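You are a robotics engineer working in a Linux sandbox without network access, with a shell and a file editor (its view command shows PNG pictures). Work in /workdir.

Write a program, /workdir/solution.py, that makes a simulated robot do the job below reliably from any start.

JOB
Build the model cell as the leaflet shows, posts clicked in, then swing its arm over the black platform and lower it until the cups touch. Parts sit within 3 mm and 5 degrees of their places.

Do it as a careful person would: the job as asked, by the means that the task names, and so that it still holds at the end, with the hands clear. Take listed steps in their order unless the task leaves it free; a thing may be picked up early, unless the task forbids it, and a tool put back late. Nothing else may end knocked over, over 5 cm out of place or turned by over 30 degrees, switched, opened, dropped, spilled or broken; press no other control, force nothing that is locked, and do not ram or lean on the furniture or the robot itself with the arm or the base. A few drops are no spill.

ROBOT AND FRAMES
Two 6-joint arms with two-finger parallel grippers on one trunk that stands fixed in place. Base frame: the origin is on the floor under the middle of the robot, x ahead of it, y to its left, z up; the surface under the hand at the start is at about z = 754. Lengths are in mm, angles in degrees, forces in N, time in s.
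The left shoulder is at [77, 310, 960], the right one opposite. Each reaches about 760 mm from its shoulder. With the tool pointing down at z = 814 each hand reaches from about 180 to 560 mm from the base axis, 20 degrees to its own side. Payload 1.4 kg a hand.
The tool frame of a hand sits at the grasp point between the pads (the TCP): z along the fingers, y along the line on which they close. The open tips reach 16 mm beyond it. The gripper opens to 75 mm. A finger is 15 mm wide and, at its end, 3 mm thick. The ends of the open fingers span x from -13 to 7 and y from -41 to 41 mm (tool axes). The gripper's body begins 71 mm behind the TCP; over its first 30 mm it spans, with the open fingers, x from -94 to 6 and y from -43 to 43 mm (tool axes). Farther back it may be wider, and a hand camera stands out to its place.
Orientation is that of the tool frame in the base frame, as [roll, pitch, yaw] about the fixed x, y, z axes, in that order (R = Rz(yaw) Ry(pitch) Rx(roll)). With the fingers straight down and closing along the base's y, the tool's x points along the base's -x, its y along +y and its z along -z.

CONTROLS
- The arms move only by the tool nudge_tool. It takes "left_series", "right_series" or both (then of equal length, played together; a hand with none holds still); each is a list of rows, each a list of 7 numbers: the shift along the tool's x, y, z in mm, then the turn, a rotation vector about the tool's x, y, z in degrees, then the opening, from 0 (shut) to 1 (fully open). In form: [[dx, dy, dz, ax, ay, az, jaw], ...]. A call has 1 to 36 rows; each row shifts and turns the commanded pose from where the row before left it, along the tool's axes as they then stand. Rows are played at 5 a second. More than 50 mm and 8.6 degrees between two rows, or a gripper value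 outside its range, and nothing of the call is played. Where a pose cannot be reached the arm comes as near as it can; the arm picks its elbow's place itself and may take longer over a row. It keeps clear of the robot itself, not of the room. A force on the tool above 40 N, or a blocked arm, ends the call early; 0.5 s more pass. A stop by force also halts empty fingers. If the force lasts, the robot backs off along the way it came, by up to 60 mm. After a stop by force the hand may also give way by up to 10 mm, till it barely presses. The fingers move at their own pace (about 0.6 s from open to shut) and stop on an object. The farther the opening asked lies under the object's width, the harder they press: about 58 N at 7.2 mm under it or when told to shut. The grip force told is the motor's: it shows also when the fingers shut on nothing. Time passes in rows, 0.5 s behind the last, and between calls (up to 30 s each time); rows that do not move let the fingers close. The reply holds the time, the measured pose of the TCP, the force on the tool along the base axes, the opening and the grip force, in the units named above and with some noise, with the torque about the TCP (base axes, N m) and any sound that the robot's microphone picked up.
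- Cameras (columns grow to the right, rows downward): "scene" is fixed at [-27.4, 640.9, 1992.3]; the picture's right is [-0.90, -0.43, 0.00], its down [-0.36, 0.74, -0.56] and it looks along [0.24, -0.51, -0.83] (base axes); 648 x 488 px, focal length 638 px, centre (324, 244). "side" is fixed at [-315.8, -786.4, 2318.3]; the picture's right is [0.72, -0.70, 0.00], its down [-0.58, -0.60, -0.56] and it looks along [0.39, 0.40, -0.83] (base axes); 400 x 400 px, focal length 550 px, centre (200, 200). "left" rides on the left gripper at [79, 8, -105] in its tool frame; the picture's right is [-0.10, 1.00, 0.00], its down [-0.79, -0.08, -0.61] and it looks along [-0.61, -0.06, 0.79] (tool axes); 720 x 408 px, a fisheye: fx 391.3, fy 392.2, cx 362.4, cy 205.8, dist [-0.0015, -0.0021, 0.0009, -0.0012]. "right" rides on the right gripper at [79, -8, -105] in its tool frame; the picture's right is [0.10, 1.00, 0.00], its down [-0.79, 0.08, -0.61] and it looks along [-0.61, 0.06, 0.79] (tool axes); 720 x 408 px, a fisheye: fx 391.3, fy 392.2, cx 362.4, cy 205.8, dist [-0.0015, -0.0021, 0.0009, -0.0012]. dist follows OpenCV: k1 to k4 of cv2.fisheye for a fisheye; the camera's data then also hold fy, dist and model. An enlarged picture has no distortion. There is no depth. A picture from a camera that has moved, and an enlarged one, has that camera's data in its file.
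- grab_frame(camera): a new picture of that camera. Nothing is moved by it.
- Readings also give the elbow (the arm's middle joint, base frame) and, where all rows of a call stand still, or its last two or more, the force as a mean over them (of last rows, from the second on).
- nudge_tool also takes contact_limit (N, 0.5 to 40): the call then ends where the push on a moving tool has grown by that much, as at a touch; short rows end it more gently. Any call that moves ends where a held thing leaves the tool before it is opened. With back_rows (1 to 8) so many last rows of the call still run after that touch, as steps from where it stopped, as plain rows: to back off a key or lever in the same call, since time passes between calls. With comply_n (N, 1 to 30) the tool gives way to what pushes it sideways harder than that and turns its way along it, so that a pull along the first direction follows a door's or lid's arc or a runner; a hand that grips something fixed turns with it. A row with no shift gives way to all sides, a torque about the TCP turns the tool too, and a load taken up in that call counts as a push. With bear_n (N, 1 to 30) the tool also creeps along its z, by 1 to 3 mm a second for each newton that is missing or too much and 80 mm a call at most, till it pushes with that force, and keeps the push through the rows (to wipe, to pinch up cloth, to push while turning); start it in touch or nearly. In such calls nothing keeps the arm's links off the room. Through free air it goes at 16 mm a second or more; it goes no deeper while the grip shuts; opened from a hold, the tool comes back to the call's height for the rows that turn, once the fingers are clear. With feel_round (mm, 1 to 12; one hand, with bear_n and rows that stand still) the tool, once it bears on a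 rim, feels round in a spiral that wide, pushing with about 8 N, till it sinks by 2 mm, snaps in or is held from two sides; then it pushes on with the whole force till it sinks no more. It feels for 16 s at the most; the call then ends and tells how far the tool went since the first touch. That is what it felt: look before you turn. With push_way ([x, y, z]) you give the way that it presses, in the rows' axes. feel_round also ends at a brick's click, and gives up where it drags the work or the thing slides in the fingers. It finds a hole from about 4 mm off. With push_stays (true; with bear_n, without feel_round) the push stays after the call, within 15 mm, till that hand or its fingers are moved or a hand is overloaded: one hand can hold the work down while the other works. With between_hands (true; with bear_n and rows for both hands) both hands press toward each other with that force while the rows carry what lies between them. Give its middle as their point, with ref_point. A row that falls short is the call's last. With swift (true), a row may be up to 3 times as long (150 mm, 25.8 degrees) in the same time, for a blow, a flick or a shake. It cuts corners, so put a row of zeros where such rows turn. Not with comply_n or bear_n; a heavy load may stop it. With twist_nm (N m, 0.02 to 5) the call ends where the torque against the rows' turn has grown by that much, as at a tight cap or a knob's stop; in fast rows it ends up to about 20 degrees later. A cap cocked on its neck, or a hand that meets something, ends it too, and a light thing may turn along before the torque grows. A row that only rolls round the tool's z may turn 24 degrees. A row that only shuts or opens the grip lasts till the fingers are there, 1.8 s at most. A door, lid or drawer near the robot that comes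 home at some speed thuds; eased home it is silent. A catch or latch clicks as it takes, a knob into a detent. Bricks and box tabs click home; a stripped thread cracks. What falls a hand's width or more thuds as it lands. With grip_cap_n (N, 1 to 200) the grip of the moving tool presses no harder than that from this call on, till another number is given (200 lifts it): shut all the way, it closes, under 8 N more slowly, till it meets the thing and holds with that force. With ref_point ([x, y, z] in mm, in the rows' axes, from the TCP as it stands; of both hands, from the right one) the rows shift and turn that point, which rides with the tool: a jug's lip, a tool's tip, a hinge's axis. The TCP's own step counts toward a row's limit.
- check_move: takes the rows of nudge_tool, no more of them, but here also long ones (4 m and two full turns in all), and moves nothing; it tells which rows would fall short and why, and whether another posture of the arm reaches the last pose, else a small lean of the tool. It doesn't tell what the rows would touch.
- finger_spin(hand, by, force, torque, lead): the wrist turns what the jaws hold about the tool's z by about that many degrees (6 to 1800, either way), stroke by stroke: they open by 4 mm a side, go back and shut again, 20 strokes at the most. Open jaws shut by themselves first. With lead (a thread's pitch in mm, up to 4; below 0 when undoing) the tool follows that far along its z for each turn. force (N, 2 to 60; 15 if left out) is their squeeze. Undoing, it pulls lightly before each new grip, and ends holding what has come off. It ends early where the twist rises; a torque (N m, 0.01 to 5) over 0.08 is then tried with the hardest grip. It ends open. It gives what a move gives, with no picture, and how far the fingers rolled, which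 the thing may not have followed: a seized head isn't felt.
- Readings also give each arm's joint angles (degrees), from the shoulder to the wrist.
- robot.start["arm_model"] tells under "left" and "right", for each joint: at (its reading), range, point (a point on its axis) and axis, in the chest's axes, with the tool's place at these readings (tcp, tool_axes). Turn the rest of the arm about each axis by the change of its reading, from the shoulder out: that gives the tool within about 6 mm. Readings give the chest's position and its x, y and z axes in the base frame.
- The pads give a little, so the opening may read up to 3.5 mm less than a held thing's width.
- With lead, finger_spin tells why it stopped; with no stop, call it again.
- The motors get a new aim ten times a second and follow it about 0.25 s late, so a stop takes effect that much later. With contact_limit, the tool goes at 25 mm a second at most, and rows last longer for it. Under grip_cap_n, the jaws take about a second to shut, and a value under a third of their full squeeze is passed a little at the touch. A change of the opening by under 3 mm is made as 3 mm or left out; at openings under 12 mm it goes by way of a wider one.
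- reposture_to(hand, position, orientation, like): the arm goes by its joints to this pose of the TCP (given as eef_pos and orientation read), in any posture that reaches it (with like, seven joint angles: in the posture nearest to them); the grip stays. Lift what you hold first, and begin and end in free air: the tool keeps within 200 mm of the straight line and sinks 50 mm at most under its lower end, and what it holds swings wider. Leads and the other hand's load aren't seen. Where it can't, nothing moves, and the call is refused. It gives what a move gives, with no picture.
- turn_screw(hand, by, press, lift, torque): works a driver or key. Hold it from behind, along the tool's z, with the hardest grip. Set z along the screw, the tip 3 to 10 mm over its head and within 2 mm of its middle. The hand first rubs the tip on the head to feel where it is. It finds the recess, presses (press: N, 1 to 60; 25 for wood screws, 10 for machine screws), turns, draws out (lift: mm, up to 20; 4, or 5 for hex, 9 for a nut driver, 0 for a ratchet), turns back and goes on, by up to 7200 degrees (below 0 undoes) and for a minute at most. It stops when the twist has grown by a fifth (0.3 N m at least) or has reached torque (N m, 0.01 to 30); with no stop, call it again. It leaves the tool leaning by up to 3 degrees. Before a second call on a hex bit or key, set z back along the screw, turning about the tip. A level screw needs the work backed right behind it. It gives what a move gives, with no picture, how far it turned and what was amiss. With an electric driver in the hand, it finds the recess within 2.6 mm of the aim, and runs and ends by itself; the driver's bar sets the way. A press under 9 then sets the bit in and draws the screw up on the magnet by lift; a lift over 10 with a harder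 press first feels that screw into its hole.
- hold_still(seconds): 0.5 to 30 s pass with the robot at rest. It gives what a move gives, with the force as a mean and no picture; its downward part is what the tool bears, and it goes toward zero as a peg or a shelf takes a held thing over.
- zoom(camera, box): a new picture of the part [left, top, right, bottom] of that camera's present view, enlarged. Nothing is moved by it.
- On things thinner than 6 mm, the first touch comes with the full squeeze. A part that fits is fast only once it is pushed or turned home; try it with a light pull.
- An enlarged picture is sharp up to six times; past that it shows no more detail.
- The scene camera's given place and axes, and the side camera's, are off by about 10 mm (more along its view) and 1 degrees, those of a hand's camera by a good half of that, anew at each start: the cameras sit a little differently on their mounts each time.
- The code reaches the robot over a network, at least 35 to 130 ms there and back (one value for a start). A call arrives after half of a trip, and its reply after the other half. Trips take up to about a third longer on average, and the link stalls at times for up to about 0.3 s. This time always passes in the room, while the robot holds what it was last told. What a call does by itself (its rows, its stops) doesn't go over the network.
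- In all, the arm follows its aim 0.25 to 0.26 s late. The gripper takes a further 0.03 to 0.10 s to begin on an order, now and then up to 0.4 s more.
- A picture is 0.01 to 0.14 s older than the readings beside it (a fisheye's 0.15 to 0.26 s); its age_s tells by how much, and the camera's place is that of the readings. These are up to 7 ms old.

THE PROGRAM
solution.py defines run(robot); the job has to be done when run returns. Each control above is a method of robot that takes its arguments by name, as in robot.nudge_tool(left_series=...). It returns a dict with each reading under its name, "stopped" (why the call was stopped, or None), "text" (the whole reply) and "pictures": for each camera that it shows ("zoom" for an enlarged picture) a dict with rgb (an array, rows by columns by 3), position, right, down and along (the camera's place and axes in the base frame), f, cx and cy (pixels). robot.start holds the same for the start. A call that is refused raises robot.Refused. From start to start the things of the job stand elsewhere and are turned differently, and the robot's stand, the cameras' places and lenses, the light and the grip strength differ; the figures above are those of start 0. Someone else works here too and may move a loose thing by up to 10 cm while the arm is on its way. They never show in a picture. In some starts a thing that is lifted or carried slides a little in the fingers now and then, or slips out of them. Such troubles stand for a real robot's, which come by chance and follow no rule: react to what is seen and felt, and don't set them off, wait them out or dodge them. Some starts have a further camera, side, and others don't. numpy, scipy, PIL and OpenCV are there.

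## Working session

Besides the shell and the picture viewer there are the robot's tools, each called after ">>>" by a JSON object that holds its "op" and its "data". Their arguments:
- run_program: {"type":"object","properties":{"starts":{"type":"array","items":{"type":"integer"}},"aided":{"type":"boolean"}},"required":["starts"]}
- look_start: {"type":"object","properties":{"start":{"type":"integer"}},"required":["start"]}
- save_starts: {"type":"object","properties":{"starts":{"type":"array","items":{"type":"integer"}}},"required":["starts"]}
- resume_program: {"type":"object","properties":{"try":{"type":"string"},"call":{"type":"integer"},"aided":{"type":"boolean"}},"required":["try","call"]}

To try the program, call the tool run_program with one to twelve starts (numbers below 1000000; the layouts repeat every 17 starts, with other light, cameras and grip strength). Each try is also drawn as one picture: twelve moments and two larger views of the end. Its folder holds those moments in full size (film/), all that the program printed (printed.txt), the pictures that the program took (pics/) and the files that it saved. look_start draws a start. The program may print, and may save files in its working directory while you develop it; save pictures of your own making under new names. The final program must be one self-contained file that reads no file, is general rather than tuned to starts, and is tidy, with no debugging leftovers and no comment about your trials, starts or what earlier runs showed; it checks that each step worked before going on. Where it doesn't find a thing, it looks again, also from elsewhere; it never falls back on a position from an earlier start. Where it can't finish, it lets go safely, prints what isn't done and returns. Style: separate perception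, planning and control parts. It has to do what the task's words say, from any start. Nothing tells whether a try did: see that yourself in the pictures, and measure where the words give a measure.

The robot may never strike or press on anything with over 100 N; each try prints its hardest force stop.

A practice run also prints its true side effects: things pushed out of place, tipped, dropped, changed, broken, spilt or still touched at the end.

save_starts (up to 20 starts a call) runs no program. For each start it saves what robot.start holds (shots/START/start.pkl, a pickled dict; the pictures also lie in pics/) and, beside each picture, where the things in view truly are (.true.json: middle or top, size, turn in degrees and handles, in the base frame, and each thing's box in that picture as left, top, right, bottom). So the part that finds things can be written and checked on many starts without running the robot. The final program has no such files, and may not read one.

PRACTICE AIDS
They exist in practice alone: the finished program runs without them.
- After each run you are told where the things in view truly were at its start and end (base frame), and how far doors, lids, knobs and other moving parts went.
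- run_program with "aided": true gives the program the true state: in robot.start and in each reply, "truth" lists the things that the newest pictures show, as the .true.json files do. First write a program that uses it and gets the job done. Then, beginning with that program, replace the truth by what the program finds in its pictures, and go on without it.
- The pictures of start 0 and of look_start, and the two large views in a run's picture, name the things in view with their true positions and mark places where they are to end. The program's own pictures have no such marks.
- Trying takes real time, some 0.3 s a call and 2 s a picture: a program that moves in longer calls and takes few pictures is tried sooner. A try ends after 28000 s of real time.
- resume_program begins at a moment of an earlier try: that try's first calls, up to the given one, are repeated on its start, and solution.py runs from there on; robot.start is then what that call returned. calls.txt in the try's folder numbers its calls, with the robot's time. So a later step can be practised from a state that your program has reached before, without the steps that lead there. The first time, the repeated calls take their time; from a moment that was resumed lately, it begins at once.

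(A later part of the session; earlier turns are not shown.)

```bash
cd /workdir && cat src/g_control.py src/h_job.py
```

```text
# ---------------------------------------------------------------------------------------------
# Control: one arm with its gripper and camera
# ---------------------------------------------------------------------------------------------

MOST_LEAD = 7.0
MOST_PUSH = 37.0
STIFFNESS = 1000 * vec(80, 80, 75, 9, 9, 9)  # of the joints, in N mm a radian


class Halted(Trouble):
    """A move that the robot stopped early."""


@dataclass
class Load:
    """A held part, with its pose in the tool's axes."""
    kind: Kind
    pose: np.ndarray
    width: float


class Arm:
    """An arm with soft joints: it comes to rest some millimetres from its aim, which corrections make up for."""

    def __init__(self, robot, side, base, view):
        self.robot, self.side = robot, side
        self.chest = frame(robot.start["chest position"])
        self.chain = Chain(robot.start["arm_model"][side], self.chest[:3, 3])
        self.told_mount = inverse(self.chain.tool) @ view.told_pose
        mount = find_mount(view, self.told_mount)
        self.calibration = Calibration(self.chain, base, self.told_mount if mount is None else mount)
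        self.angles, self.aim = self.chain.home, self.chain.tool
        self.opening, self.width = JAW_SPAN, robot.start[side + "_grip_width"]
        self.load = None
        self.clicked = False
        self.reply = robot.start

    @property
    def posture(self):
        return self.calibration.posture(self.angles)

    @property
    def tool(self):
        return self.posture.tool

    @property
    def aimed(self):
        """The true pose that the present command stands for."""
        return self.calibration.posture(self.chain.solve(self.aim, self.angles)).tool

    @property
    def holding(self):
        return self.load is not None and self.opening == 0 and self.width > self.load.width - 5

    @property
    def reading(self):
        return self.chain.posture(self.angles).tool

    @property
    def astray(self):
        """Whether the arm is farther from its command than it comes to rest, as after a stop, which resets the command."""
        miss = step_between(self.aim, self.reading)
        return norm(miss[3:]) > 6.5 or norm(miss[:3]) > 1.1 * DEG

    @property
    def foot(self):
        return self.posture.points[0]

    @property
    def force(self):
        return self.calibration.base[:3, :3] @ self.reply[self.side + "_force"]

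    def read(self, pose):
        """Sets the joint angles by the tool's pose, which is read more finely than they are."""
        coarse = np.delete(self.reply[self.side + "_joint angles"], 2) * DEG
        fine = self.chain.solve(pose, coarse)
        self.angles = coarse if fine is None else fine

    def play(self, aims, rest=2, **options):
        """Commands these poses, one a row; returns whether they were all played."""
        aims = [self.aim, *aims]
        steps = [inverse(a) @ b for a, b in zip(aims, aims[1:])] + [np.eye(4)] * rest
        rows = [[*step[:3, 3].tolist(), *(turn_vector(step[:3, :3]) / DEG).tolist(), self.opening / JAW_SPAN] for step in steps]
        self.aim = aims[-1]
        for first in range(0, len(rows), 36):
            self.reply = self.robot.nudge_tool(**{self.side + "_series": rows[first:first + 36]}, **options)
            turned = Rotation.from_euler("xyz", self.reply[self.side + "_orientation"], degrees=True)
            self.read(frame(self.reply[self.side + "_eef_pos"], turned.as_matrix()))
            self.width = self.reply[self.side + "_grip_width"]
            self.clicked |= bool(re.search(r"^heard.*(snap|click)", self.reply["text"], re.MULTILINE))
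            if self.reply["stopped"] or "out of reach" in self.reply["text"]:
                self.aim = self.reading
                return False
        return True

    def go(self, aims, rest=2):
        if not self.play(aims, rest):
            raise Halted(f"the {self.side} arm did not get through its move")

    def follow(self, route):
        """Travels through a list of postures."""
        aims = [self.aim]
        for a, b in zip(route, route[1:]):
            count = len(poses_between(aims[-1], self.chain.posture(b).tool, 30, 6.5))
            for angles in np.linspace(a, b, count + 1)[1:]:
                aims += poses_between(aims[-1], self.chain.posture(angles).tool, 45, 8)
            aims.append(aims[-1])
        self.go(aims[1:], rest=1)
        if self.astray:
            self.go([], rest=4)
        if self.astray:
            self.aim = self.reading

    def aim_for(self, tool):
        """What the readings are when the tool truly has this pose."""
        angles = self.calibration.solve(tool, self.angles)
        if angles is None:
            raise Trouble("a pose is out of reach")
        return self.chain.posture(angles).tool

    def move(self, *tools, step=15):
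        """Goes on straight lines through true tool poses."""
        aims = [self.aim]
        for tool in tools:
            aims += poses_between(aims[-1], self.aim_for(tool), step, 4)
        self.go(aims[1:])

    def correct(self, tool):
        """Shifts the command by what the arm falls short of a near pose, but never far beyond that pose."""
        wanted = self.aim_for(tool)
        lead = self.aim[:3, 3] - self.reading[:3, 3]
        aim = shifted(wanted, lead * min(1, MOST_LEAD / (norm(lead) + 1e-9)))
        self.go(poses_between(self.aim, aim, max(norm(step_between(self.aim, aim)[3:]) / 2.9, 0.5), 4))

    def settle(self, tool, tolerance, rounds=4):
        """Corrects until the tool is within the tolerance (in x, y and z) of a pose; returns whether it is."""
        for left in range(rounds, -1, -1):
            if norm((self.tool[:3, 3] - tool[:3, 3]) / tolerance) < 1:
                return True
            if left:
                self.correct(tool)
        return False

    def push(self, force, *tools):
        """Commands what the soft joints need in order to press straight down with a force while the tool has these poses."""
        aims, angles = [self.aim], self.angles
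        for tool in tools:
            angles = self.chain.solve(self.aim_for(tool), angles)
            pose, axes, points = self.chain.posture(angles)
            bent = angles - force * UP @ joint_slopes(axes, points, pose[:3, 3])[3:] / STIFFNESS
            aims += poses_between(aims[-1], self.chain.posture(bent).tool, 8, 3)
        self.go(aims[1:])

    def press(self):
        """Pushes down, harder step by step, until something clicks or slides, and eases off."""
        start = self.tool
        with suppress(Halted):
            for count, force in enumerate(np.arange(7, 50, 3.5)):
                height = self.tool[2, 3]
                self.push(force, shifted(start, (height - start[2, 3]) * UP))
                if self.clicked or height - self.tool[2, 3] > (3.5 if count else 8) or self.force[2] > MOST_PUSH:
                    break
        self.push(0, shifted(start, (self.tool[2, 3] - start[2, 3]) * UP))

    def shut(self):
        self.opening = 0.0
        self.play([], rest=1)

    def release(self, opening):
        """Opens the fingers, at first only a little so that the hand comes to rest close to what it held."""
        for self.opening in sorted({min(self.width + 8, opening), opening}):
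            self.play([], rest=1)
        self.load = None

    def look(self, solids):
        """A picture from the hand's camera, placed by the plate where that shows."""
        return self.place_view(View(self.robot.grab_frame(camera=self.side)["pictures"][self.side]), solids)

    def place_view(self, view, solids):
        self.read(view.told_pose @ inverse(self.told_mount))
        hide_hand(view, self.calibration.mount, self.width)
        if self.load:
            solids = solids + placed_at(self.tool @ self.load.pose, [self.load.kind.solid])
        fit = locate_camera(view, *self.calibration.expected_camera(self.angles), Obstacles(solids))
        if fit:
            self.calibration.learn(self.angles, view.pose, fit.information)
        return view


# ---------------------------------------------------------------------------------------------
# Control: looking about
# ---------------------------------------------------------------------------------------------

PLATE_TOP = 754.0


class Lookout:
    """Takes the cameras where they are needed, and keeps the record of the bench true."""

    def __init__(self, robot):
        self.robot = robot
        self.bench = Bench()
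        self.arms = self.bench.arms
        self.fixed = {}

    def find_cell(self):
        """Finds the plate, which defines the cell's frame, and places the fixed cameras by it."""
        views = {name: View(picture) for name, picture in self.robot.start["pictures"].items()}
        for view in views.values():
            view.pose = shifted(view.told_pose, -PLATE_TOP * UP)
        plates = spot_plate(list(views.values()), Floor((450, 0), 450, 650, 8), np.arange(0, 360, 4))
        if not plates:
            raise Trouble("the red plate is not in view")
        base = inverse(shifted(plates[0], PLATE_TOP * UP))
        obstacles = Obstacles(model_solids(self.bench.setting))
        for name in views.keys() - {"left", "right"}:
            view = views[name]
            if locate_camera(view, base @ view.told_pose, np.diag(np.r_[[1.5 * DEG] * 3, [25] * 3] ** 2), obstacles):
                self.fixed[name] = view.pose
        for side in ("left", "right"):
            self.arms.append(Arm(self.robot, side, base, views[side]))
            self.arms[-1].place_view(views[side], self.bench.solids(self.arms[-1]))

    def fixed_views(self):
        """New pictures from the fixed cameras, without the parts that the robot covers."""
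        views = [View(self.robot.grab_frame(camera=name)["pictures"][name]) for name in self.fixed]
        for view, pose in zip(views, self.fixed.values()):
            view.pose = pose
            for solid in self.bench.robot_solids():
                view.hide(hull_points(solid._replace(radius=0.8 * solid.radius)))
        return views

    def travel(self, arm, tool):
        planner = Planner(arm, self.bench.solids(arm))
        goal = planner.reach(tool)
        if goal is None:
            raise Trouble("a pose is out of reach")
        arm.follow(planner.route(arm.angles, goal))

    def look(self, arm):
        return arm.look(self.bench.solids(arm))

    def look_at(self, arm, point, turned=0, distance=300, margin=35):
        """Takes the hand to where it sees the point, about this far turned from the arm's line; None if it cannot."""
        planner = Planner(arm, self.bench.solids(arm))
        heading = heading_of(point - arm.foot) + turned
        options = sorted(product((0, 20, -20, 45, -45), (5, 20, -10, 35), (0, 50, -50, 100)),
                         key=lambda option: abs(option[0]) + abs(option[1] - 5) + abs(option[2]) / 3)
        for aside, lean, farther in options:
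            tool = looking_at(point, heading + aside, lean, distance + farther)
            if (planner.room([tool]) or 0) > margin:
                self.travel(arm, tool)
                return self.look(arm)
        return None

    def park(self, arm):
        """Folds the arm back to its own side."""
        outward = np.sign(arm.chain.points[0, 1])
        place = arm.chain.points[0] + 270 * level(45 * outward) + vec(0, 0, 40)
        tool = arm.calibration.base @ hand_pose(place, 35 * outward, 10)
        if norm(tool[:3, 3] - arm.tool[:3, 3]) > 25:
            self.travel(arm, tool)

    def get_bearings(self):
        """Calibrates both arms by looks at the plate, and takes stock of the table."""
        self.find_cell()
        views = self.fixed_views()
        self.bench.fixtures = [leaflet_solid(pose) for pose in spot_leaflet(views, Floor((200, 0), 330, 600))]
        self.bench.take_stock(views)
        views = []
        for arm in reversed(self.arms):
            side = np.sign(arm.foot[1] - np.mean([other.foot[1] for other in self.arms]))
            for y, turned, distance in ((100, 0, 340), (120, 35, 280), (110, -35, 280), (250, -15 * side, 340)):
                views.append(self.look_at(arm, vec(-60, side * y, 0), turned, distance))
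            if len(arm.calibration.sightings) < 3:
                raise Trouble(f"the {arm.side} hand's camera does not find the plate")
            self.park(arm)
        views = [view for view in views if view]
        self.see_model(views)
        views += self.fixed_views()
        self.bench.things = []
        self.bench.fixtures = [leaflet_solid(pose) for pose in spot_leaflet(views, Floor((200, 0), 330, 600))]
        self.bench.take_stock(views)
        self.bench.fixtures += [placed_at(post.pose, [RACK])[0] for post in self.bench.loose(POST)]

    def make_way(self, arm):
        for other in self.arms:
            if other is not arm:
                self.park(other)

    def views_of(self, point, distance, turns):
        """Pictures of a point from the nearer hand, taken from several sides."""
        for arm in sorted(self.arms, key=lambda arm: norm(arm.foot - point)):
            self.make_way(arm)
            views = [view for view in (self.look_at(arm, point, turned, distance) for turned in turns) if view]
            if views:
                return arm, views
        raise Trouble("no hand can look at a place")

    def search(self, kind):
        """The loose parts of a kind, however they rest; where none is known, it looks again and then from elsewhere."""
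        kinds = akin(kind)
        if not self.bench.loose(*kinds):
            self.bench.take_stock(self.fixed_views())
        for turned, arm in product((0, 40), self.arms):
            if not self.bench.loose(*kinds):
                self.bench.mistaken.clear()
                self.make_way(arm)
            for bearing, distance in product((-70, -25, 20, 60), (280, 480)):
                if self.bench.loose(*kinds):
                    return self.bench.loose(*kinds)
                point = arm.foot * (1, 1, 0) + distance * level(-bearing * np.sign(arm.chain.points[0, 1]))
                view = self.look_at(arm, point, turned)
                self.bench.take_stock([view] if view else [])
        raise Trouble(f"no {kind.name} is to be seen")

    def sight(self, arm, thing, views=None, wide=False):
        """Measures a resting part, by default in a new picture; False if it is not there."""
        views = views or [self.look(arm)]
        others = [carry(other.pose, CHEESE.corners) for other in self.bench.things if other.kind is CHEESE and other is not thing]
        found = measure_resting([view.without(others) for view in views], thing,
                                Obstacles(self.bench.solids(arm, thing) + GROUND), wide)
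        if found:
            thing.kind, thing.pose = found.kind, found.pose
        if wide:
            self.bench.take_stock(views)
        return bool(found) and thing in self.bench.things

    def see_tool(self, view, arm):
        return view.pose @ inverse(arm.calibration.mount)

    def see_load(self, arm):
        """Measures the held part in a new picture and returns its pose in the cell."""
        load, view = arm.load, self.look(arm)
        if load.kind is not PLATFORM:
            view.hidden[:] = 0
        for hole in self.bench.holes if load.kind is POST else ():
            view.hide(hole + ring(HOLE_RADIUS + 1, 0))
        tool = self.see_tool(view, arm)
        pose = measure_held(view, load.kind, tool @ load.pose, Obstacles(self.bench.solids(arm) + GROUND))
        if pose is None or not arm.holding:
            raise Trouble(f"the {load.kind.name} is not in the hand")
        load.pose = inverse(tool) @ pose
        return pose

    def see_model(self, views):
        """Measures the model arm's setting, searching its whole range where it is not as expected."""
        everywhere = [vec(*setting) for setting in product(range(-20, 90, 10), range(0, 45, 10))]
        for guesses, sigma in (([self.bench.setting], 3), (everywhere, 6)):
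            setting = measure_model(views, guesses, sigma)
            if setting is not None:
                self.bench.setting = setting
                return
        raise Trouble("the model arm is not to be seen")
```

```bash
cd /workdir && cat src/j_job.py src/z_dev.py src/b_parts.py
```

```text
# ---------------------------------------------------------------------------------------------
# The job
# ---------------------------------------------------------------------------------------------

MOST_MISHAPS = 12
CHEESE_TOLERANCE = 1.8


class Job(Handler):
    """The leaflet's steps. Each does one piece of its work if any is left, and returns whether it is complete."""

    def __init__(self, robot):
        super().__init__(robot)
        self.stack_checked = False
        self.landed = False

    def check_stack(self):
        """Looks at the stack from two sides; a cheese that is out of place counts as loose, with those above it."""
        arm, views = self.views_of(DISC + 40 * UP, 260, (-40, 40))
        sound = True
        for cheese in sorted(self.bench.built(CHEESE), key=lambda thing: thing.place[2]):
            if not self.sight(arm, cheese, views):
                self.bench.things.remove(cheese)
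                sound = False
            cheese.built = sound = sound and norm((cheese.place - DISC)[:2]) < 2.6
        self.bench.take_stock(views)
        self.stack_checked = True

    def stack_cheeses(self):
        def strays():
            near = [cheese for cheese in self.bench.loose(*akin(CHEESE)) if norm((cheese.place - DISC)[:2]) < 62]
            return sorted(near, key=lambda cheese: -cheese.place[2])

        layer = len(self.bench.built(CHEESE))
        if layer == KIT[akin(CHEESE)]:
            if self.stack_checked:
                return True
            self.check_stack()
        elif len(strays()) > 1:
            for aside in self.free_places(CHEESE)[:1]:
                self.set_down(self.fetch(lambda: strays()[:1], aside, 25 * UP), aside, 8)
        else:
            goal = frame(DISC + (layer + 0.5) * CHEESE_HEIGHT * UP)
            arm = self.fetch(lambda: strays() or self.search(CHEESE), goal, 25 * UP)
            self.stack_checked = False
            cheese = self.set_down(arm, goal, 1.0)
            cheese.built = self.sight(arm, cheese) and norm((cheese.place - goal[:3, 3]) / (1, 1, 3)) < CHEESE_TOLERANCE
        return False

    def fit_posts(self):
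        for hole in HOLES:
            post = next((thing for thing in self.bench.things if thing.kind is POST and norm(thing.place - hole) < 6), None)
            if post is None:
                outward = unit(hole - DISC)
                arm = self.fetch(lambda: self.search(POST), frame(hole), post_approach(outward))
                arm.clicked = False
                self.set_in_hole(arm, hole, outward)
                if not arm.clicked:
                    arm.press()
                if not arm.clicked and norm(self.see_load(arm)[:3, 3] - hole) > 7:
                    raise Trouble("a post has missed its hole")
                self.leave(arm, frame(hole)).built = arm.clicked
                return False
            if not post.built:
                if not any(self.press_cap(post) for _ in range(3)):
                    print("A post was pressed hard, but was not heard to click.")
                post.built = True
        return True

    def seat_platform(self):
        if not self.bench.built(PLATFORM):
            seat = upright(NEST + PLATFORM_SIZE[2] / 2 * UP, NEST_HEADING + 90)
            arm = self.fetch(lambda: self.search(PLATFORM), seat, 30 * UP)
            seat = self.bring(arm, seat, 30 * UP, 15 * UP)
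            self.sink(arm, self.see_load, shifted(seat, -3 * UP), 3.5, lambda place: place[2] < seat[2, 3] + 2.5)
            arm.move(arm.tool)
            platform = self.leave(arm, seat)
            seen = self.sight(arm, platform)
            miss = step_between(platform.pose, seat)
            platform.built = seen and norm(miss[3:]) < 2.5 and norm(miss[:3]) < 3 * DEG
        return bool(self.bench.built(PLATFORM))

    def swing_arm(self):
        swing, rise = self.bench.setting
        if abs(swing) > 1.8:
            self.turn_model(SWING, vec(0, rise))
            self.landed = False
        return abs(self.bench.setting[SWING]) <= 1.8

    def lower_arm(self):
        if not self.landed or self.bench.setting[RISE] > 1.2:
            self.landed = self.turn_model(RISE, vec(0, min(0.5, self.bench.setting[RISE] - 1)))
            return False
        return True

    def free_hands(self):
        """Puts down what is still held; returns the places over which something was lost."""
        lost = []
        for arm in self.arms:
            if arm.holding:
                self.put_back(arm)
            if arm.load:
                lost.append(arm.tool[:3, 3] * (1, 1, 0))
                arm.load = None
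            if 3 < arm.width and arm.opening == 0:
                arm.release(min(arm.width + 24, JAW_SPAN))
        return lost

    def recover(self):
        """Frees the hands after a mishap and finds out what it has changed."""
        for place in self.free_hands():
            self.bench.take_stock(self.views_of(place, 320, (-30, 30))[1])
        if self.bench.built(CHEESE) and len(self.bench.built(POST)) < len(HOLES):
            self.check_stack()
        for arm in self.arms:
            self.park(arm)
        self.bench.take_stock(self.fixed_views())


def run(robot):
    job = Job(robot)
    steps = [("stack the cheeses", job.stack_cheeses), ("click the posts in", job.fit_posts),
             ("seat the platform", job.seat_platform), ("swing the arm", job.swing_arm), ("lower the arm", job.lower_arm)]
    left, mishaps = steps, []
    try:
        job.get_bearings()
        for _ in range(50):
            try:
                left = next((steps[k:] for k, (_, step) in enumerate(steps) if not step()), [])
            except (Trouble, robot.Refused) as mishap:
                mishaps.append(mishap)
                if len(mishaps) > MOST_MISHAPS:
                    raise
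                with suppress(Trouble):
                    job.recover()
            if not left:
                break
    except (Trouble, robot.Refused) as mishap:
        print("Stopped:", mishap)
    with suppress(Trouble, robot.Refused):
        job.free_hands()
    for arm in job.arms:
        with suppress(Trouble, robot.Refused):
            job.park(arm)
    print("Not done: " + ", ".join(name for name, _ in left) if left else "The cell is built and its arm is lowered.")


# ---- development hooks (not part of the final program) ----
import copy as _copy, time as _time, traceback as _tb, pickle as _pk, os as _os
np.set_printoptions(precision=2, suppress=True, linewidth=220)
_MOST, _TROUBLES = 380, 3
_out = open('out.txt', 'w', buffering=1); _t0 = _time.time(); _n = {'call': 0, 'fit': 0}; _rec = []
def _log(*a): print('%6.1f c%d' % (_time.time() - _t0, _n['call']), *a, file=_out)
def _kname(k): return next(n.lower() for n, v in globals().items() if v is k)
def _hl(T):
    return 'p%s h%.0f l%.0f' % (T[:3, 3].round(1), heading_of(np.cross(T[:3, 1], UP)), np.degrees(np.arctan2(T[:3, 2] @ unit(np.cross(T[:3, 1], UP)), -T[2, 2])))
class _Spy:
    def __init__(s, r): s._r = r; s.start = r.start; _n['truth'] = r.start.get('truth'); _truth('x', UP)
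    def __getattr__(s, k):
        f = getattr(s._r, k)
        if k == 'Refused': return f
        def g(**kw):
            _n['call'] in _states or _snap(); _n['call'] += 1
            if _n['call'] > _MOST or _n.get('troubles', 0) > _TROUBLES: raise RuntimeError('dev cap')
            r = f(**kw)
            for p in r.get('pictures', {}).values(): p['_call'] = _n['call']
            if r.get('truth'): _n['truth'] = r['truth']
            return r
        return g
def _wrap(owner, name, after):
    f = owner[name] if isinstance(owner, dict) else getattr(owner, name)
    def g(*a, **k):
        t = _time.time(); r = f(*a, **k); after(r, _time.time() - t, *a, **k); return r
    owner.__setitem__(name, g) if isinstance(owner, dict) else setattr(owner, name, g)
_vi = View.__init__
def _view_init(s, p): _vi(s, p); s.picture = p
View.__init__ = _view_init
def _after_play(r, t, arm, poses, rest=2, **o):
    e = step_between(arm.aim, arm.reading)
    extra = [l[:130] for l in arm.reply['text'].splitlines() if not l.startswith(('left_', 'right_', 'chest', 'time_s', 'left joints', 'right joints'))]
    _log('   play', arm.side[0], len(poses), o or '', _hl(arm.tool), 'err', e[3:].round(1), 'r%.1f' % (norm(e[:3]) / DEG), 'F', arm.force.round(0), 'w', arm.width, *extra)
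    _rec.append(dict(what='play', call=_n['call'], side=arm.side, aim=arm.aim, angles=arm.angles, reply={k: v for k, v in arm.reply.items() if k.startswith(arm.side)}))
_wrap(Arm, 'play', _after_play)
def _draw(view, edges, pose):
    im = np.ascontiguousarray(cv2.resize(view.picture['rgb'], None, fx=2, fy=2, interpolation=cv2.INTER_CUBIC)); tc = inverse(view.pose) @ pose
    for e in edges:
        l = carry(tc, e.points); px = view.pixels(l)
        for p in px[view.shows(px) & (l[:, 2] > 0)]: cv2.circle(im, tuple(np.round((p * 2 - .5) * 8).astype(int).tolist()), 8, (0, 255, 0), -1, cv2.LINE_AA, 3)
    return im
def _after_locate(r, t, view, expected, cov, obstacles):
    view.plate = plate_outline(view.pose[:3, 3], obstacles) if r else []
    d = (view.pose @ frame((0, 0, 130)))[:3, 3] - (expected @ frame((0, 0, 130)))[:3, 3]
    _log('  plate', 'sh %.2f n %d rot %s tcp %s' % (r.share, r.count, (r.x[:3] / DEG).round(2), d.round(1)) if r else None)
    _rec.append(dict(what='plate', call=_n['call'], pose=view.pose, expected=expected, cov=cov, obstacles=vars(obstacles)))
_wrap(globals(), 'locate_camera', _after_locate)
def _truth(name, place):
    T = _n.get('truth') or []; T = T['things'] if isinstance(T, dict) else T
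    for t in T:
        if t['name'] == 'model arm turret': _n['pivot'] = vec(*t['pivot'][:2], 754)
    if 'pivot' not in _n: return ''
    near = [(np.array(t['centre']) - _n['pivot'] - (55 * UP - 1 if name == 'post' else 0) * UP, t.get('yaw')) for t in T if name.split()[-1] in t['name']]
    return 'TRUE %s %s' % min(near, key=lambda p: norm(p[0] - place)) if near else ''
def _after_measure(r, t, views, shape, guess, prior, obstacles, *a, **k):
    _n.setdefault('fits', []).append(r)
_wrap(globals(), 'measure', _after_measure)
def _report(what, pose, views, kind, guess, obstacles, **more):
    fits, _n['fits'] = _n['fits'], []; v = views[-1]; shown = pose if pose is not None else fits[0][0]
    _log('  ' + what, _kname(kind), pose is not None and pose[:3, 3].round(1), 'h%.0f' % heading_of(shown[:, 0]), 'tilt', (shown[:2, 2] / DEG).round(1), 'd', (step_between(guess, shown) / [DEG, DEG, DEG, 1, 1, 1]).round(1),
         *['%s%.2f/%d' % ('*' * (p is pose), f.share, f.count) for p, f in sorted(fits, key=lambda x: -x[1].share)[:3]], _truth(kind.name, shown[:3, 3]))
    _rec.append(dict(what=what, call=_n['call'], kind=_kname(kind), calls=[x.picture.get('_call') for x in views], poses=[x.pose for x in views], guess=guess, result=pose, obstacles=vars(obstacles), hidden=[np.packbits(x.hidden) for x in views], **more))
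    edges = [e._replace(points=carry(shown, e.points)) for e in kind.outline(carry(inverse(shown), v.pose[:3, 3]))] + getattr(v, 'plate', [])
    cv2.imwrite('fit_%03d.jpg' % _n['call'], _draw(v, edges, np.eye(4))[..., ::-1], [1, 80])
_wrap(globals(), 'measure_resting', lambda r, t, views, thing, ob, wide: _report('resting', r and r.pose, views, (r or thing).kind, thing.pose, ob, wide=wide))
_wrap(globals(), 'measure_held', lambda r, t, view, kind, guess, ob: _report('held', r, [view], kind, guess, ob))
_wrap(Planner, 'route', lambda r, t, s, a, b: _log('  route', len(r), 'clear %.0f..%.0f' % (s.clearance(a), s.clearance(b)), 'q', (b / DEG).round(), 't%.1f' % t))
_wrap(globals(), 'plan_transfer', lambda r, t, s, th, *a: _log(' plan', _kname(th.kind), th.place.round(), r and (round(r.score), r.arm.side, r.lean, round(heading_of(r.pose[:, 0]))), 't%.1f' % t))
_wrap(globals(), 'plan_handhold', lambda r, t, b, goal: _log(' handhold', goal, r and (round(r.score), r.arm.side, r.point.round(), _hl(r.grip), r.grip[2, 1].round(2), r.end), 't%.1f' % t))
def _after_model(r, t, views, guesses, sigma):
    _log('  model', r, 'guesses', len(guesses), guesses[0], 't%.1f' % t); v = views[-1]; pose = model_pose(guesses[0] if r is None else r)
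    edges = [e._replace(points=carry(pose, e.points)) for e in model_outline(carry(inverse(pose), v.pose[:3, 3]))] + getattr(v, 'plate', [])
    cv2.imwrite('fit_%03d.jpg' % _n['call'], _draw(v, edges, np.eye(4))[..., ::-1], [1, 80])
_wrap(globals(), 'measure_model', _after_model)
_wrap(globals(), 'model_setting', lambda r, *a: _log('  setting', r))
_wrap(Bench, 'take_stock', lambda r, t, s, v: _n.__setitem__('fits', []) or _log(' stock', [(_kname(x.kind)[:2], *x.place[:2].round().tolist()) for x in s.things if not x.built], 't%.1f' % t))
_ti = Trouble.__init__
def _trouble(s, *a): _ti(s, *a); _n['troubles'] = _n.get('troubles', 0) + 1; _log('TROUBLE', type(s).__name__, *a); print('c%d' % _n['call'], *a)
Trouble.__init__ = _trouble
_states = {}
def _plain(o):
    if isinstance(o, _Spy): return ('robot',)
    if isinstance(o, Kind): return ('kind', _kname(o))
    if isinstance(o, tuple) and hasattr(o, '_fields'): return ('nt', type(o).__name__, [_plain(x) for x in o])
    if isinstance(o, Job): o = _copy.copy(o); del o.arms
    if type(o).__name__ in ('Job', 'Arm', 'Chain', 'Calibration', 'Bench', 'Thing', 'Load'):
        return ('obj', type(o).__name__, {k: _plain({a: b for a, b in v.items() if a != 'pictures'} if k == 'reply' else v) for k, v in vars(o).items()})
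    if isinstance(o, (list, tuple)): return (type(o).__name__, [_plain(x) for x in o])
    if isinstance(o, dict): return ('dict', {k: _plain(v) for k, v in o.items()})
    return ('raw', o.copy() if isinstance(o, np.ndarray) else o)
def _alive(p, robot):
    t = p[0]
    if t == 'robot': return robot
    if t == 'kind': return globals()[p[1].upper().replace(' ', '_')]
    if t == 'nt': return globals()[p[1]](*[_alive(x, robot) for x in p[2]])
    if t == 'obj':
        o = object.__new__(globals()[p[1]]); vars(o).update({k: _alive(v, robot) for k, v in p[2].items()})
        if p[1] == 'Job': o.arms = o.bench.arms
        return o
    if t in ('list', 'tuple'): return {'list': list, 'tuple': tuple}[t](_alive(x, robot) for x in p[1])
    if t == 'dict': return {k: _alive(v, robot) for k, v in p[1].items()}
    return p[1]
_wrap(Job, '__init__', lambda r, t, s, robot: _n.__setitem__('job', s))
def _snap(*a, **k): _states[_n['call']] = _pk.dumps(_plain(_n['job']))
_pl = Arm.play
def _play(s, *a, **k): _snap(); return _pl(s, *a, **k)
Arm.play = _play
_run = run
def run(robot):
    robot = _Spy(robot)
    try:
        if '_STATE' in globals():
            _n['call'] = _CALL; _n['job'] = _alive(_pk.loads(_STATE), robot); experiment(_n['job'])
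        elif 'experiment' in globals(): experiment(Job(robot))
        else: _run(robot)
    except Exception as e: _log('CRASH', repr(e), '' if 'dev cap' in repr(e) else _tb.format_exc()[-900:]); print('CRASH', repr(e))
    _snap(); _log('end'); _pk.dump(_rec, open('rec.pkl', 'wb')); _pk.dump(_states, open('states.pkl', 'wb'))
# ---------------------------------------------------------------------------------------------
# The kit's and the hand's dimensions
# ---------------------------------------------------------------------------------------------

TABLE_Z = -14.0
PLATE = (-154.8, 65.0, -194.8, 184.8)
FOOT_HALF, FOOT_Z = 44.9, 4.0
DISC, DISC_RADIUS = vec(-75, 120, 0), 26.0
HOLE_HEADINGS, HOLE_CIRCLE, HOLE_RADIUS = (0, 120, 240), 33.2, 4.3
HOLES = [DISC + HOLE_CIRCLE * level(heading) for heading in HOLE_HEADINGS]
NEST_HEADING = -127.9
NEST = 150 * level(NEST_HEADING)

CHEESE_HEIGHT, CHEESE_RADIUS, CHEESE_FACE_RADIUS = 30.0, 25.7, 23.0
POST_RADIUS, POST_HEIGHT, POST_CAP, PEG_LENGTH = 5.85, 117.0, 19.4, 10.0
PLATFORM_SIZE = vec(96, 54, 18)
LEAFLET_HALF, LEAFLET_SLOPE = 210.0, (vec(0, 0, TABLE_Z), vec(134, 0, 251))

# The model arm's setting is its swing and its rise in degrees, both counted from where it is to end.
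# Its joints are given in its own axes (outward, sideways, up) as the leaflet's first picture shows it.
SWING, RISE = 0, 1
FIRST_SETTING = vec(70, 35)
SHOULDER, ELBOW, WRIST, CUPS = vec(14, 0, 64), vec(4.1, 0, 196.6), vec(120.4, 0, 148.3), vec(151.5, 0, 103.8)
SIDEWAYS, FOREARM = vec(0, 1, 0), unit(WRIST - ELBOW)

JAW_SPAN = 75.0
FINGER_REACH = 16.0
# One finger as its camera sees it, in the tool's axes with y counted from its pad: tip, outer and inner edge.
FINGER_TIP = [vec(5.3, 0, 15.4), vec(6.7, 1.2, 13.5)]
FINGER_OUTER = [vec(5.9, 3.2, 13.9), vec(6.2, 7.5, -12.1), vec(8.6, 22.7, -55.3)]
FINGER_INNER = [FINGER_TIP[0], vec(-5.5, 0.1, 15.7), vec(-18.9, 0.2, 1), vec(-46, 1.8, -30.4), vec(-62.1, 3.8, -43)]

CHEESE_BODY = np.vstack([
    ring(CHEESE_RADIUS - (CHEESE_RADIUS - CHEESE_FACE_RADIUS) * s * s, s * (CHEESE_HEIGHT / 2 + 0.15))
    for s in np.linspace(-1, 1, 9)])
# Toppled parts have their own axes: z up, x along the part (from a post's cap to its peg), the origin where it is gripped.
ON_RIM = frame((0, 0, 0), turn([0, -90 * DEG, 0]))
LYING = shifted(ON_RIM, vec(105, 0, 0))
POST_BODY = np.vstack([ring(POST_RADIUS, 0), ring(POST_RADIUS, POST_HEIGHT)])
PLATFORM_BODIES = [box_corners((-48, 48), (-27, 27), (3.5, 9))] + [
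    box_corners((x - 8, x + 8), (-27, 27), (-9, 3.5)) for x in (-40, 0, 40)]


def ground_under(places):
    x, y = places[..., 0], places[..., 1]
    return np.where((PLATE[0] < x) & (x < PLATE[1]) & (PLATE[2] < y) & (y < PLATE[3]), 0.0, TABLE_Z)


def cone(start, end, first_radius, last_radius):
    pose, (_, _, half), _ = rod(start, end, 0)
    return carry(pose, np.vstack([ring(first_radius, -half, 36), ring(last_radius, half, 36)]))


MODEL_LINKS = [cone(SHOULDER, ELBOW, 12.7, 11.8), cone(ELBOW, WRIST, 12.5, 8.5),
               cone(WRIST - 9.7 * SIDEWAYS, WRIST + 9.7 * SIDEWAYS, 13.2, 13.2)]
MODEL_CUPS = [cone(CUPS + y * SIDEWAYS + vec(-2.8, 0, 3.9), CUPS + y * SIDEWAYS, 6.6, 6.6) for y in (-19, 19)]


def model_pose(setting):
    """The pose of the model arm's own axes."""
    hinge = frame(SHOULDER, turn(SIDEWAYS * (FIRST_SETTING[RISE] - setting[RISE]) * DEG)) @ frame(-SHOULDER)
    return upright((0, 0, 0), NEST_HEADING + setting[SWING]) @ hinge


def model_setting(point, place):
    """The setting at which a point in the model arm's plane is at this place."""
    rise = np.arctan2(place[2] - SHOULDER[2], norm(place[:2]) - SHOULDER[0]) - np.arctan2(*(point - SHOULDER)[::-2])
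    return vec(wrap(heading_of(place) - NEST_HEADING), FIRST_SETTING[RISE] + rise / DEG)


def model_solids(setting):
    """The room that the model takes; its forearm comes last."""
    on_turret = [block((-34, 34), (-34, 34), (0, 45), 15), rod(SHOULDER - 14 * SIDEWAYS, SHOULDER + 22 * SIDEWAYS, 25),
                 block((-58, -10), (-28, 28), (40, 98), 5)]
    bar = CUPS + vec(-8, 0, 12)
    on_arm = [rod(SHOULDER, ELBOW, 15), rod(ELBOW - 8 * SIDEWAYS, ELBOW + 8 * SIDEWAYS, 23),
              rod(ELBOW - 28 * FOREARM, ELBOW + 22 * FOREARM, 19), rod(WRIST, (WRIST + CUPS) / 2, 9),
              rod(bar - 20 * SIDEWAYS, bar + 20 * SIDEWAYS, 20), rod(WRIST - 6 * SIDEWAYS, WRIST + 6 * SIDEWAYS, 15),
              rod(ELBOW, WRIST, 12)]
    return placed_at(model_pose((setting[SWING], FIRST_SETTING[RISE])), on_turret) + placed_at(model_pose(setting), on_arm)


def leaflet_solid(pose):
    foot, top = LEAFLET_SLOPE
    slope = unit(top - foot)
    sheet = block((0, norm(top - foot)), (-LEAFLET_HALF, LEAFLET_HALF), (-40, 0))
    return placed_at(pose @ frame(foot, np.stack([slope, vec(0, 1, 0), np.cross(slope, (0, 1, 0))], 1)), [sheet])[0]


GROUND = [block((-1500, 1500), (-1500, 1500), (-300, TABLE_Z)), block(PLATE[:2], PLATE[2:], (-100, 0))]
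RACK = block((-20, 20), (-30, 30), (-40, 0))
# The beam and the pole of the robot's stand, from the middle of its chest.
BEAM_FRONT = 168.0
STAND = [block((-130, BEAM_FRONT), (-430, 430), (-167, -107)), rod(vec(-60, 0, -110), vec(-60, 0, 800), 45)]


def arm_solids(posture):
    """A whole arm, as an obstacle for the other."""
    tool, _, points = posture
    return [rod(points[0], points[2], 55), rod(points[2], points[3], 65), rod(points[4], carry(tool, (-40, 0, -40)), 70),
            rod(carry(tool, (0, 0, -120)), carry(tool, (87, 0, -115)), 26)]


def hand_spheres(width):
    """The hand with its fingers this far apart, as rows of x, y, z and radius in the tool's axes."""
    finger = [(x, thick / 2, z, thick / 2) for z, thick, xs in (
        (13, 5, (4, -4)), (2, 7, (3, -8, -19)), (-12, 9, (2, -15, -32)), (-25, 14, (0, -20, -45)),
        (-40, 19, (-2, -25, -50, -70)), (-55, 24, (-5, -30, -55, -85)), (-70, 24, (-5, -35))) for x in xs]
    spheres = [(x, sign * (y + width / 2), z, radius) for x, y, z, radius in finger for sign in (1, -1)]
    spheres += [(x, y, -86, 17) for x in (-10, -44, -78) for y in (-28, 0, 28)]
    spheres += [(x, y, -77, 8) for x in (0, -88) for y in (-37, 37)]
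    spheres += [(-44, 0, z, 31) for z in (-115, -145, -175, -205)] + [(-82, 0, -108, 17)]
    spheres += [(87, 0, -115, 26), (55, 0, -121, 11), (30, 0, -124, 11), (5, 0, -127, 11)]
    return np.array(spheres, float)
```

```bash
cd /workdir && cat src/d_finding.py
```

```text
# ---------------------------------------------------------------------------------------------
# Perception: finding the things
# ---------------------------------------------------------------------------------------------

class Floor:
    """A grid of places on the table and the plate, on which pictures vote for where a thing is."""

    def __init__(self, middle, half_x, half_y, step=4.0):
        self.step = step
        xs, ys = (np.arange(-half, half + 1, step) for half in (half_x, half_y))
        self.places = np.stack(np.meshgrid(xs + middle[0], ys + middle[1], [0.0], indexing="ij"), -1)[:, :, 0]
        self.slices = {}

    def grounded(self):
        """The same grid, with heights counted from what is underfoot and not from the plate's top."""
        floor = copy(self)
        floor.places, floor.slices = self.places + ground_under(self.places)[..., None] * UP, {}
        return floor

    def share(self, view, colour, points, heading=0.0):
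        """For each place, what share of these level points of a thing there shows in this colour."""
        key = (id(view), colour, points[0, 2])
        if key not in self.slices:
            pixels = view.project(self.places + points[0, 2] * UP)
            self.slices[key] = view.sample(getattr(view.colours, colour).astype(np.float32), pixels) * view.shows(pixels)
        cells = np.round(carry(upright((0, 0, 0), heading), points)[:, :2] / self.step).astype(int)
        reach = np.abs(cells).max()
        kernel = np.zeros((2 * reach + 1, 2 * reach + 1), np.float32)
        np.add.at(kernel, tuple((cells + reach).T), 1 / len(cells))
        return cv2.filter2D(self.slices[key], -1, kernel, borderType=cv2.BORDER_CONSTANT)

    def best(self, votes, least, apart=50, headings=(0,), count=1, height=0.0):
        """The poses with the most votes, best first; votes(heading) gives them for each place."""
        scores = np.stack([votes(heading) for heading in headings])
        poses = []
        while len(poses) < count and scores.max() > least:
            k, row, column = np.unravel_index(scores.argmax(), scores.shape)
            poses.append(upright(self.places[row, column] + height * UP, headings[k]))
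            scores[:, np.linalg.norm(self.places - self.places[row, column], axis=-1) < apart] = -np.inf
        return poses


def patch(xs, ys, height, spacing=4.0):
    """Level points that fill a rectangle."""
    return box_corners(*(np.arange(low, high + 0.1, spacing) for low, high in (xs, ys)), [height])


def border(xs, ys, height):
    """Level points round a rectangle."""
    points = patch(xs, ys, height)
    return points[np.any((points == points.min(0)) | (points == points.max(0)), 1, where=[True, True, False])]


def spot_plate(views, floor, headings):
    """Roughly where the red plate lies, with its black foot and disc."""
    x0, x1, y0, y1 = PLATE
    red = border((x0 + 12, x1 - 12), (y0 + 12, y1 - 12), 0)
    around = border((x0 - 24, x1 + 24), (y0 - 24, y1 + 24), 0)
    marks = np.vstack([DISC + ring(14, 0, 24), patch((-32, 32), (-32, 32), 0, 16)])

    def votes(heading):
        return sum(floor.share(view, "red", red, heading)
                   * (floor.share(view, "bare", around, heading) + 0.5 - 0.5 * floor.share(view, "red", marks, heading))
                   for view in views)

    return floor.best(votes, 0.1, headings=headings)


def spot_cheeses(views, floor, count, height=CHEESE_HEIGHT / 2):
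    """Places where a cheese may lie."""
    floor = floor.grounded()
    inside, around = np.vstack([ring(r, height, r) for r in (8, 16, 22)]), ring(44, height)
    votes = sum(floor.share(view, "yellow", inside) * (floor.share(view, "empty", around) + 0.2)
                - 0.7 * floor.share(view, "empty", inside) for view in views)
    return floor.best(lambda _: votes, 0.3, 45, count=count, height=height)


def spot_rolled_cheeses(views, floor, count):
    """Poses in which a cheese may stand on its rim."""
    places = spot_cheeses(views, floor, min(count, 2), CHEESE_RADIUS)
    return [place @ upright((0, 0, 0), heading) for place in places for heading in range(0, 180, 30)]


def spot_platforms(views, floor, count):
    """Poses in which the platform may lie."""
    floor, top = floor.grounded(), PLATFORM_SIZE[2]
    inside, around = patch((-44, 44), (-24, 24), top), border((-60, 60), (-40, 40), top - 5)

    def votes(heading):
        return sum((floor.share(view, "black", inside, heading) * floor.share(view, "empty", around, heading)) ** 2
                   - 0.5 * floor.share(view, "empty", inside, heading) for view in views)

    return floor.best(votes, 0.25, 70, np.arange(0, 180, 10), count, top / 2)


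def spot_lying_posts(views, floor, count):
    """Poses in which a post may lie: a black rod with a white cap at one end."""
    floor = floor.grounded()
    rod, cap, beyond = (patch(xs, (0, 0), POST_RADIUS) for xs in ((-38, 50), (-60, -48), (58, 70)))
    sides = [rod + vec(0, y, 0) for y in (-16, 16)]

    def votes(heading):
        total = 0
        for view in views:
            def share(colour, points):
                return floor.share(view, colour, points, heading)

            thin = share("black", rod) - np.maximum(*(share("black", side) for side in sides))
            ends = share("white", cap) - share("red", cap) - share("black", cap) - share("black", beyond)
            total += np.maximum(thin, 0) ** 2 * (1 + 0.25 * ends) - 0.3 * share("empty", rod)
        return total

    middles = floor.best(votes, 0.4, 40, np.arange(0, 360, 6), count, POST_RADIUS)
    return [middle @ upright((0, 0, 0), turned) @ frame((-50, 0, 0)) for middle in middles for turned in (0, 180)]


def spot_posts(views, floor, count):
    """Places of upright posts: black rods under white caps."""
    def votes_of(view):
        heights = np.arange(15, POST_HEIGHT - POST_CAP, 15)
        rod = np.mean([floor.share(view, "black", ring(2, z, 8)) - floor.share(view, "black", ring(16, z, 16))
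                       for z in heights], 0)
        cap = floor.share(view, "white", ring(2, POST_HEIGHT - POST_CAP / 2, 8))
        return np.maximum(rod, 0) * (0.3 + cap)

    votes = sum(cv2.dilate(votes_of(view), np.ones((3, 3))) + votes_of(view) for view in views)
    return floor.best(lambda _: votes, 0.5, 25, count=count)


def spot_leaflet(views, floor):
    """The middle of the leaflet's lower edge, with x pointing the way that it leans."""
    half = LEAFLET_HALF
    face = [patch((x, x), (-half + 10, half - 10), z) for x, _, z in np.linspace(*LEAFLET_SLOPE, 30)[[1, 10, 19, 28]]]
    ends = [box_corners([row[0, 0]], (-half - 12, half + 12), [row[0, 2]]) for row in face]
    before = patch((-20, -8), (-half, half), TABLE_Z)

    def votes(heading):
        return sum(np.mean([floor.share(view, "white", row, heading) - floor.share(view, "bare", row, heading)
                            - 0.3 * floor.share(view, "white", end, heading) for row, end in zip(face, ends)], 0)
                   + 0.5 * (floor.share(view, "bare", before, heading) - floor.share(view, "white", before, heading))
                   for view in views)

    return floor.best(votes, 0.3, headings=np.arange(-40, 41, 4))


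@dataclass(eq=False)
class Kind:
    """A kind of part: how it is found, what room it takes and how it is gripped."""
    name: str
    spot: callable
    outline: callable
    corners: np.ndarray
    solid: Solid
    spheres: np.ndarray
    period: float  # it looks the same after a turn by this angle
    opening: float
    hold: float  # the height of the pads' middle in its own axes
    depth: float  # how far the fingertips reach below that
    lift: float
    grips: dict  # the hand's heading and lean, and how much speaks against them
    play: tuple  # how far it may turn and shift between the pads, in its own axes

    def resting(self, tilt=1e-3, shift=5, rise=1):
        """The information on a guess of where it rests."""
        return spread(tilt, tilt, 0.1 if self.period >= 180 else 1e-3, shift, shift, rise)

    def toppled(self, pose, **changes):
        """The same part on its side."""
        return replace(self, corners=carry(pose, self.corners), solid=placed_at(pose, [self.solid])[0],
                       spheres=np.c_[carry(pose, self.spheres[:, :3]), self.spheres[:, 3]], hold=0, **changes)


SLIDE = ((1, 5, 1), (2, 1, 2.5))  # so many times the play, once a part has slid


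def grips_at(headings, leans, cost=0):
    return {(heading, lean): cost + 0.7 * abs(lean - 5) for heading, lean in product(headings, leans)}


GRIPS = grips_at([0], (0, 10, -10, 20, -20, 30, 40))
CHEESE = Kind("cheese", spot_cheeses, cheese_outline, CHEESE_BODY, block((-25, 25), (-25, 25), (-15, 15), 9),
              np.c_[ring(11, 0, 6), np.full(6, 15)], period=15, opening=JAW_SPAN, hold=0, depth=12, lift=50,
              grips=GRIPS, play=((0.5, 0.3, 0.1), (3, 0.7, 3)))
POST = Kind("post", spot_posts, post_outline, POST_BODY, block((-6, 6), (-6, 6), (-PEG_LENGTH, POST_HEIGHT), 5),
            np.array([(0, 0, z, 6) for z in range(-4, 100, 10)]), period=15, opening=32, hold=POST_HEIGHT - 10,
            depth=12, lift=40, grips=grips_at([0], (0, 10, -10, 20)), play=((0.4, 1.5, 0.1), (0.1, 0.4, 2)))
PLATFORM = Kind("platform", spot_platforms, platform_outline, np.vstack(PLATFORM_BODIES), block((-48, 48), (-27, 27), (-9, 9)),
                np.c_[box_corners((-41, -14, 14, 41), (-20, 0, 20), [0]), np.full(12, 9)], period=180,
                opening=JAW_SPAN, hold=3, depth=9, lift=50, grips=GRIPS, play=((0.5, 1.5, 0.7), (2, 0.8, 2)))
ROLLED_CHEESE = CHEESE.toppled(ON_RIM, spot=spot_rolled_cheeses, outline=rolled_cheese_outline, period=180, depth=8,
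                               grips=grips_at([0], (0, 15, -15, 30)) | grips_at([90], (0, 15, -15, 30), 30))
LYING_POST = POST.toppled(LYING, spot=spot_lying_posts, outline=lying_post_outline, period=360, depth=5.5, lift=60,
                          grips=grips_at((0, 180), (0, 15, -15, 30), 200) | grips_at([180], (-20, -30)) | grips_at([0], (30, 40), 50))
# Each part of the kit in the ways that it can rest, and how many there are of it.
KIT = {(CHEESE, ROLLED_CHEESE): 3, (POST, LYING_POST): 3, (PLATFORM,): 1}


def akin(kind):
    return next(kinds for kinds in KIT if kind in kinds)


@dataclass(eq=False)
class Thing:
    kind: Kind
    pose: np.ndarray
    built: bool = False

    @property
    def place(self):
        return self.pose[:3, 3]

    @property
    def middle(self):
        return carry(self.pose, self.kind.corners.mean(0))

    @property
    def solid(self):
        return placed_at(self.pose, [self.kind.solid])[0]


def locate_camera(view, expected, covariance, obstacles):
    """Sets the view's pose by the plate and returns the fit, or None where too little of the plate is found."""
    blur = view.focal[0] * np.sqrt(covariance[:3, :3].trace() + covariance[3:, 3:].trace() / expected[2, 3] ** 2)
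    view.pose = expected
    starts = [np.zeros(6)]
    if blur > 12:
        starts += [step_between(expected, inverse(plate) @ expected)
                   for plate in spot_plate([view], Floor((0, 0), 330, 380), np.arange(-12, 13, 3))]
    reaches = [reach for reach in (30, 20, 12) if reach < 2 * blur] + [8, 5, 3, 3]
    fits = [fit_outline([view], lambda eye: plate_outline(eye, obstacles), lambda x, _: inverse(nudged(expected, x)),
                        np.linalg.inv(2 * covariance), reaches, start) for start in starts]
    fit = max(fits, key=lambda fit: fit.count)
    if fit.count < (100 if blur > 12 else 20) or fit.share < 0.4:
        return None
    view.pose = nudged(expected, fit.x)
    return fit


def measure(views, shape, guess, prior, obstacles, starts=(np.zeros(6),), noise=1.0):
    """Fits a part's outline near a guess of its pose; returns the pose and the fit."""
    def outline(eye):
        return [part_of(edge, ~obstacles.hide(carry(guess, edge.points), carry(guess, eye))) for edge in shape(eye)]

    pixels = max(view.focal[0] / norm(view.pose[:3, 3] - guess[:3, 3]) for view in views)
    widest = np.clip(2.5 * pixels * np.sqrt(np.linalg.inv(prior)[3:, 3:].diagonal().max()), 6, 40)
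    reaches = [*np.geomspace(widest, 4, 4).round(), 3]
    fits = [fit_outline(views, outline, lambda x, view: inverse(view.pose) @ nudged(guess, x), prior, reaches, start, noise)
            for start in starts]
    fit = max(fits, key=lambda fit: fit.count)
    return nudged(guess, fit.x), fit


def credit(views, thing, obstacles):
    """The share of a spotted part's outline that the views show, or 0 if none of them shows it well."""
    fits = [measure([view], thing.kind.outline, thing.pose, thing.kind.resting(), obstacles)[1]
            for view in views if view.shows(view.project(thing.middle))]
    shown = any(fit.share > 0.65 and fit.count > 30 for fit in fits)
    return shown * sum(fit.count for fit in fits) / max(sum(fit.sought for fit in fits), 1)


def cover(views, thing):
    for view in views:
        view.hide(hull_points(thing.solid._replace(radius=thing.solid.radius + 2)))


def measure_resting(views, thing, obstacles, wide):
    """A part as it now rests, or None; a wide search also tries the likeliest spots around it."""
    guesses = [thing]
    for kind in akin(thing.kind) if wide else ():
        spotted = [Thing(kind, pose) for pose in kind.spot(views, Floor(thing.middle, 160, 160), 2)]
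        guesses += [guess for guess in spotted if norm((guess.middle - thing.middle)[:2]) < (20 if kind is POST else 45)]
    fits = [(guess.kind, *measure(views, guess.kind.outline, guess.pose, guess.kind.resting(), obstacles)) for guess in guesses]
    fits.sort(key=lambda fit: -fit[2].share * fit[2].count ** 0.25 * (1.1 if fit[0] is thing.kind else 1))
    found, fit = Thing(*fits[0][:2]), fits[0][2]
    for kind, guess, _ in [other for other in fits if other[0] not in (POST, ROLLED_CHEESE) and fit.share < 0.85][:1]:
        starts = [np.r_[0, 0, 0, share * unit(views[0].pose[:3, 3] - guess[:3, 3])] for share in (0, 15, 35, 70)]
        pose, askew = measure(views, kind.outline, guess, kind.resting(0.12, 10, 15), obstacles, starts)
        if askew.share > max(fit.share + 0.15, 0.65) and carry(pose, kind.corners)[:, 2].min() > TABLE_Z - 8:
            found, fit = Thing(kind, pose), askew
    return found if fit.share > 0.55 and fit.count > 15 else None


def measure_held(view, kind, guess, obstacles):
    """Where a part sits between the pads, which may have let it slide or turn, or None."""
    pivot, axes = kind.hold * guess[:3, 2], guess[:3, :3]
    outline = post_ends if kind is POST else kind.outline
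    pose, fit = measure([view], outline, guess, spread_about(pivot, axes, *kind.play), obstacles)
    if fit.weakest < 0.4:
        turns = [angle * DEG * axes[:, 1] for angle in (0, 6, -6, 12, -12, 20, -20)]
        slid = measure([view], outline, guess, spread_about(pivot, axes, *np.multiply(kind.play, SLIDE)), obstacles,
                       [np.r_[turned, pivot - turn(turned) @ pivot] for turned in turns])
        if slid[1].count > 1.2 * fit.count + 6 and slid[1].weakest > min(fit.weakest + 0.4, 0.7):
            pose, fit = slid
    if kind is POST:
        # A post's width tells too little of its distance, so its sides only place it sideways.
        sideways = spread_about(pivot, axes, (0.4, 0.01, 0.01), (0.01, 0.4, 0.01))
        return measure([view], post_sides, pose, sideways, obstacles)[0] if fit.count > 5 else None
    return pose if fit.share > 0.25 else None


def measure_model(views, guesses, sigma):
    """The model arm's setting that fits best near one of the guesses, or None."""
    def fit_near(guess):
        fit = fit_outline(views, model_outline, lambda x, view: inverse(view.pose) @ model_pose(guess + x),
                          spread(sigma, sigma), (20, 12, 7, 4, 3))
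        return fit._replace(x=guess + fit.x)

    fit = max(map(fit_near, guesses), key=lambda fit: fit.count)
    return fit.x if fit.share > 0.35 and fit.count > 30 else None


class Bench:
    """What is known of the things on the table and of the arms above it."""

    def __init__(self):
        self.things = []
        self.fixtures = []
        self.mistaken = []
        self.vacated = []
        self.setting = FIRST_SETTING
        self.arms = []

    def standing(self, but=None, model=None):
        """All that does not make way, but for one thing; the model's solids may be given."""
        parts = [thing.solid for thing in self.things if thing is not but]
        return parts + self.fixtures + placed_at(self.chest, STAND) + (model or model_solids(self.setting))

    def solids(self, arm, but=None):
        """All that is in an arm's way or sight, but for one thing."""
        return self.standing(but) + [solid for other in self.arms if other is not arm for solid in arm_solids(other.posture)]

    def robot_solids(self):
        return placed_at(self.chest, STAND) + [solid for arm in self.arms for solid in arm_solids(arm.posture)]

    @property
    def chest(self):
        return self.arms[-1].calibration.base @ self.arms[-1].chest

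    def loose(self, *kinds):
        return [thing for thing in self.things if thing.kind in kinds and not thing.built]

    def built(self, kind):
        return [thing for thing in self.things if thing.kind is kind and thing.built]

    @property
    def holes(self):
        """The plate's holes, and those from which posts were taken."""
        return HOLES + [old.place for old in self.vacated if old.kind is POST]

    def dismiss(self, *things):
        """Takes things off the record that proved to be false, and keeps them from being spotted again."""
        self.mistaken += things
        self.things = [thing for thing in self.things if thing not in things]

    def take_stock(self, views):
        """Forgets loose parts where the views show nothing, and adds those that they show instead."""
        def gone(thing):
            points = carry(thing.pose, thing.kind.spheres[:, :3]) + np.vstack([ring(9, 0, 6), 0 * UP])[:, None]
            return any(np.mean(view.sample(view.colours.empty, pixels) * view.shows(pixels), 1).min() > 0.7
                       for view, pixels in ((view, view.project(points)) for view in views))

        self.things = [thing for thing in self.things if thing.built or not gone(thing)]
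        floor = Floor(carry(self.chest, (BEAM_FRONT + 300, 0, 0)), 330, 760)
        obstacles = Obstacles(self.fixtures + model_solids(self.setting))
        for view in views:
            view.hide(box_corners((-FOOT_HALF, FOOT_HALF), (-FOOT_HALF, FOOT_HALF), (0, FOOT_Z)))
        for thing in self.things:
            cover(views, thing)
        for kinds, count in KIT.items():
            for kind in kinds:
                parts = self.things + [arm.load for arm in self.arms if arm.load]
                self.add_spotted(views, floor, obstacles, kind, count - sum(part.kind in kinds for part in parts))

    def add_spotted(self, views, floor, obstacles, kind, wanted):
        """Puts the likeliest parts of a kind on the record, so many at most."""
        taken = [thing.place for thing in self.things + self.mistaken if thing.kind is kind]
        spotted = [Thing(kind, pose) for pose in (kind.spot(views, floor, wanted + 3) if wanted > 0 else ())
                   if all(norm(pose[:3, 3] - place) > 25 for place in taken)]
        for thing in sorted(spotted, key=lambda thing: -credit(views, thing, obstacles))[:wanted]:
            if credit(views, thing, obstacles) > 0.45:
                self.things.append(thing)
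                cover(views, thing)
```

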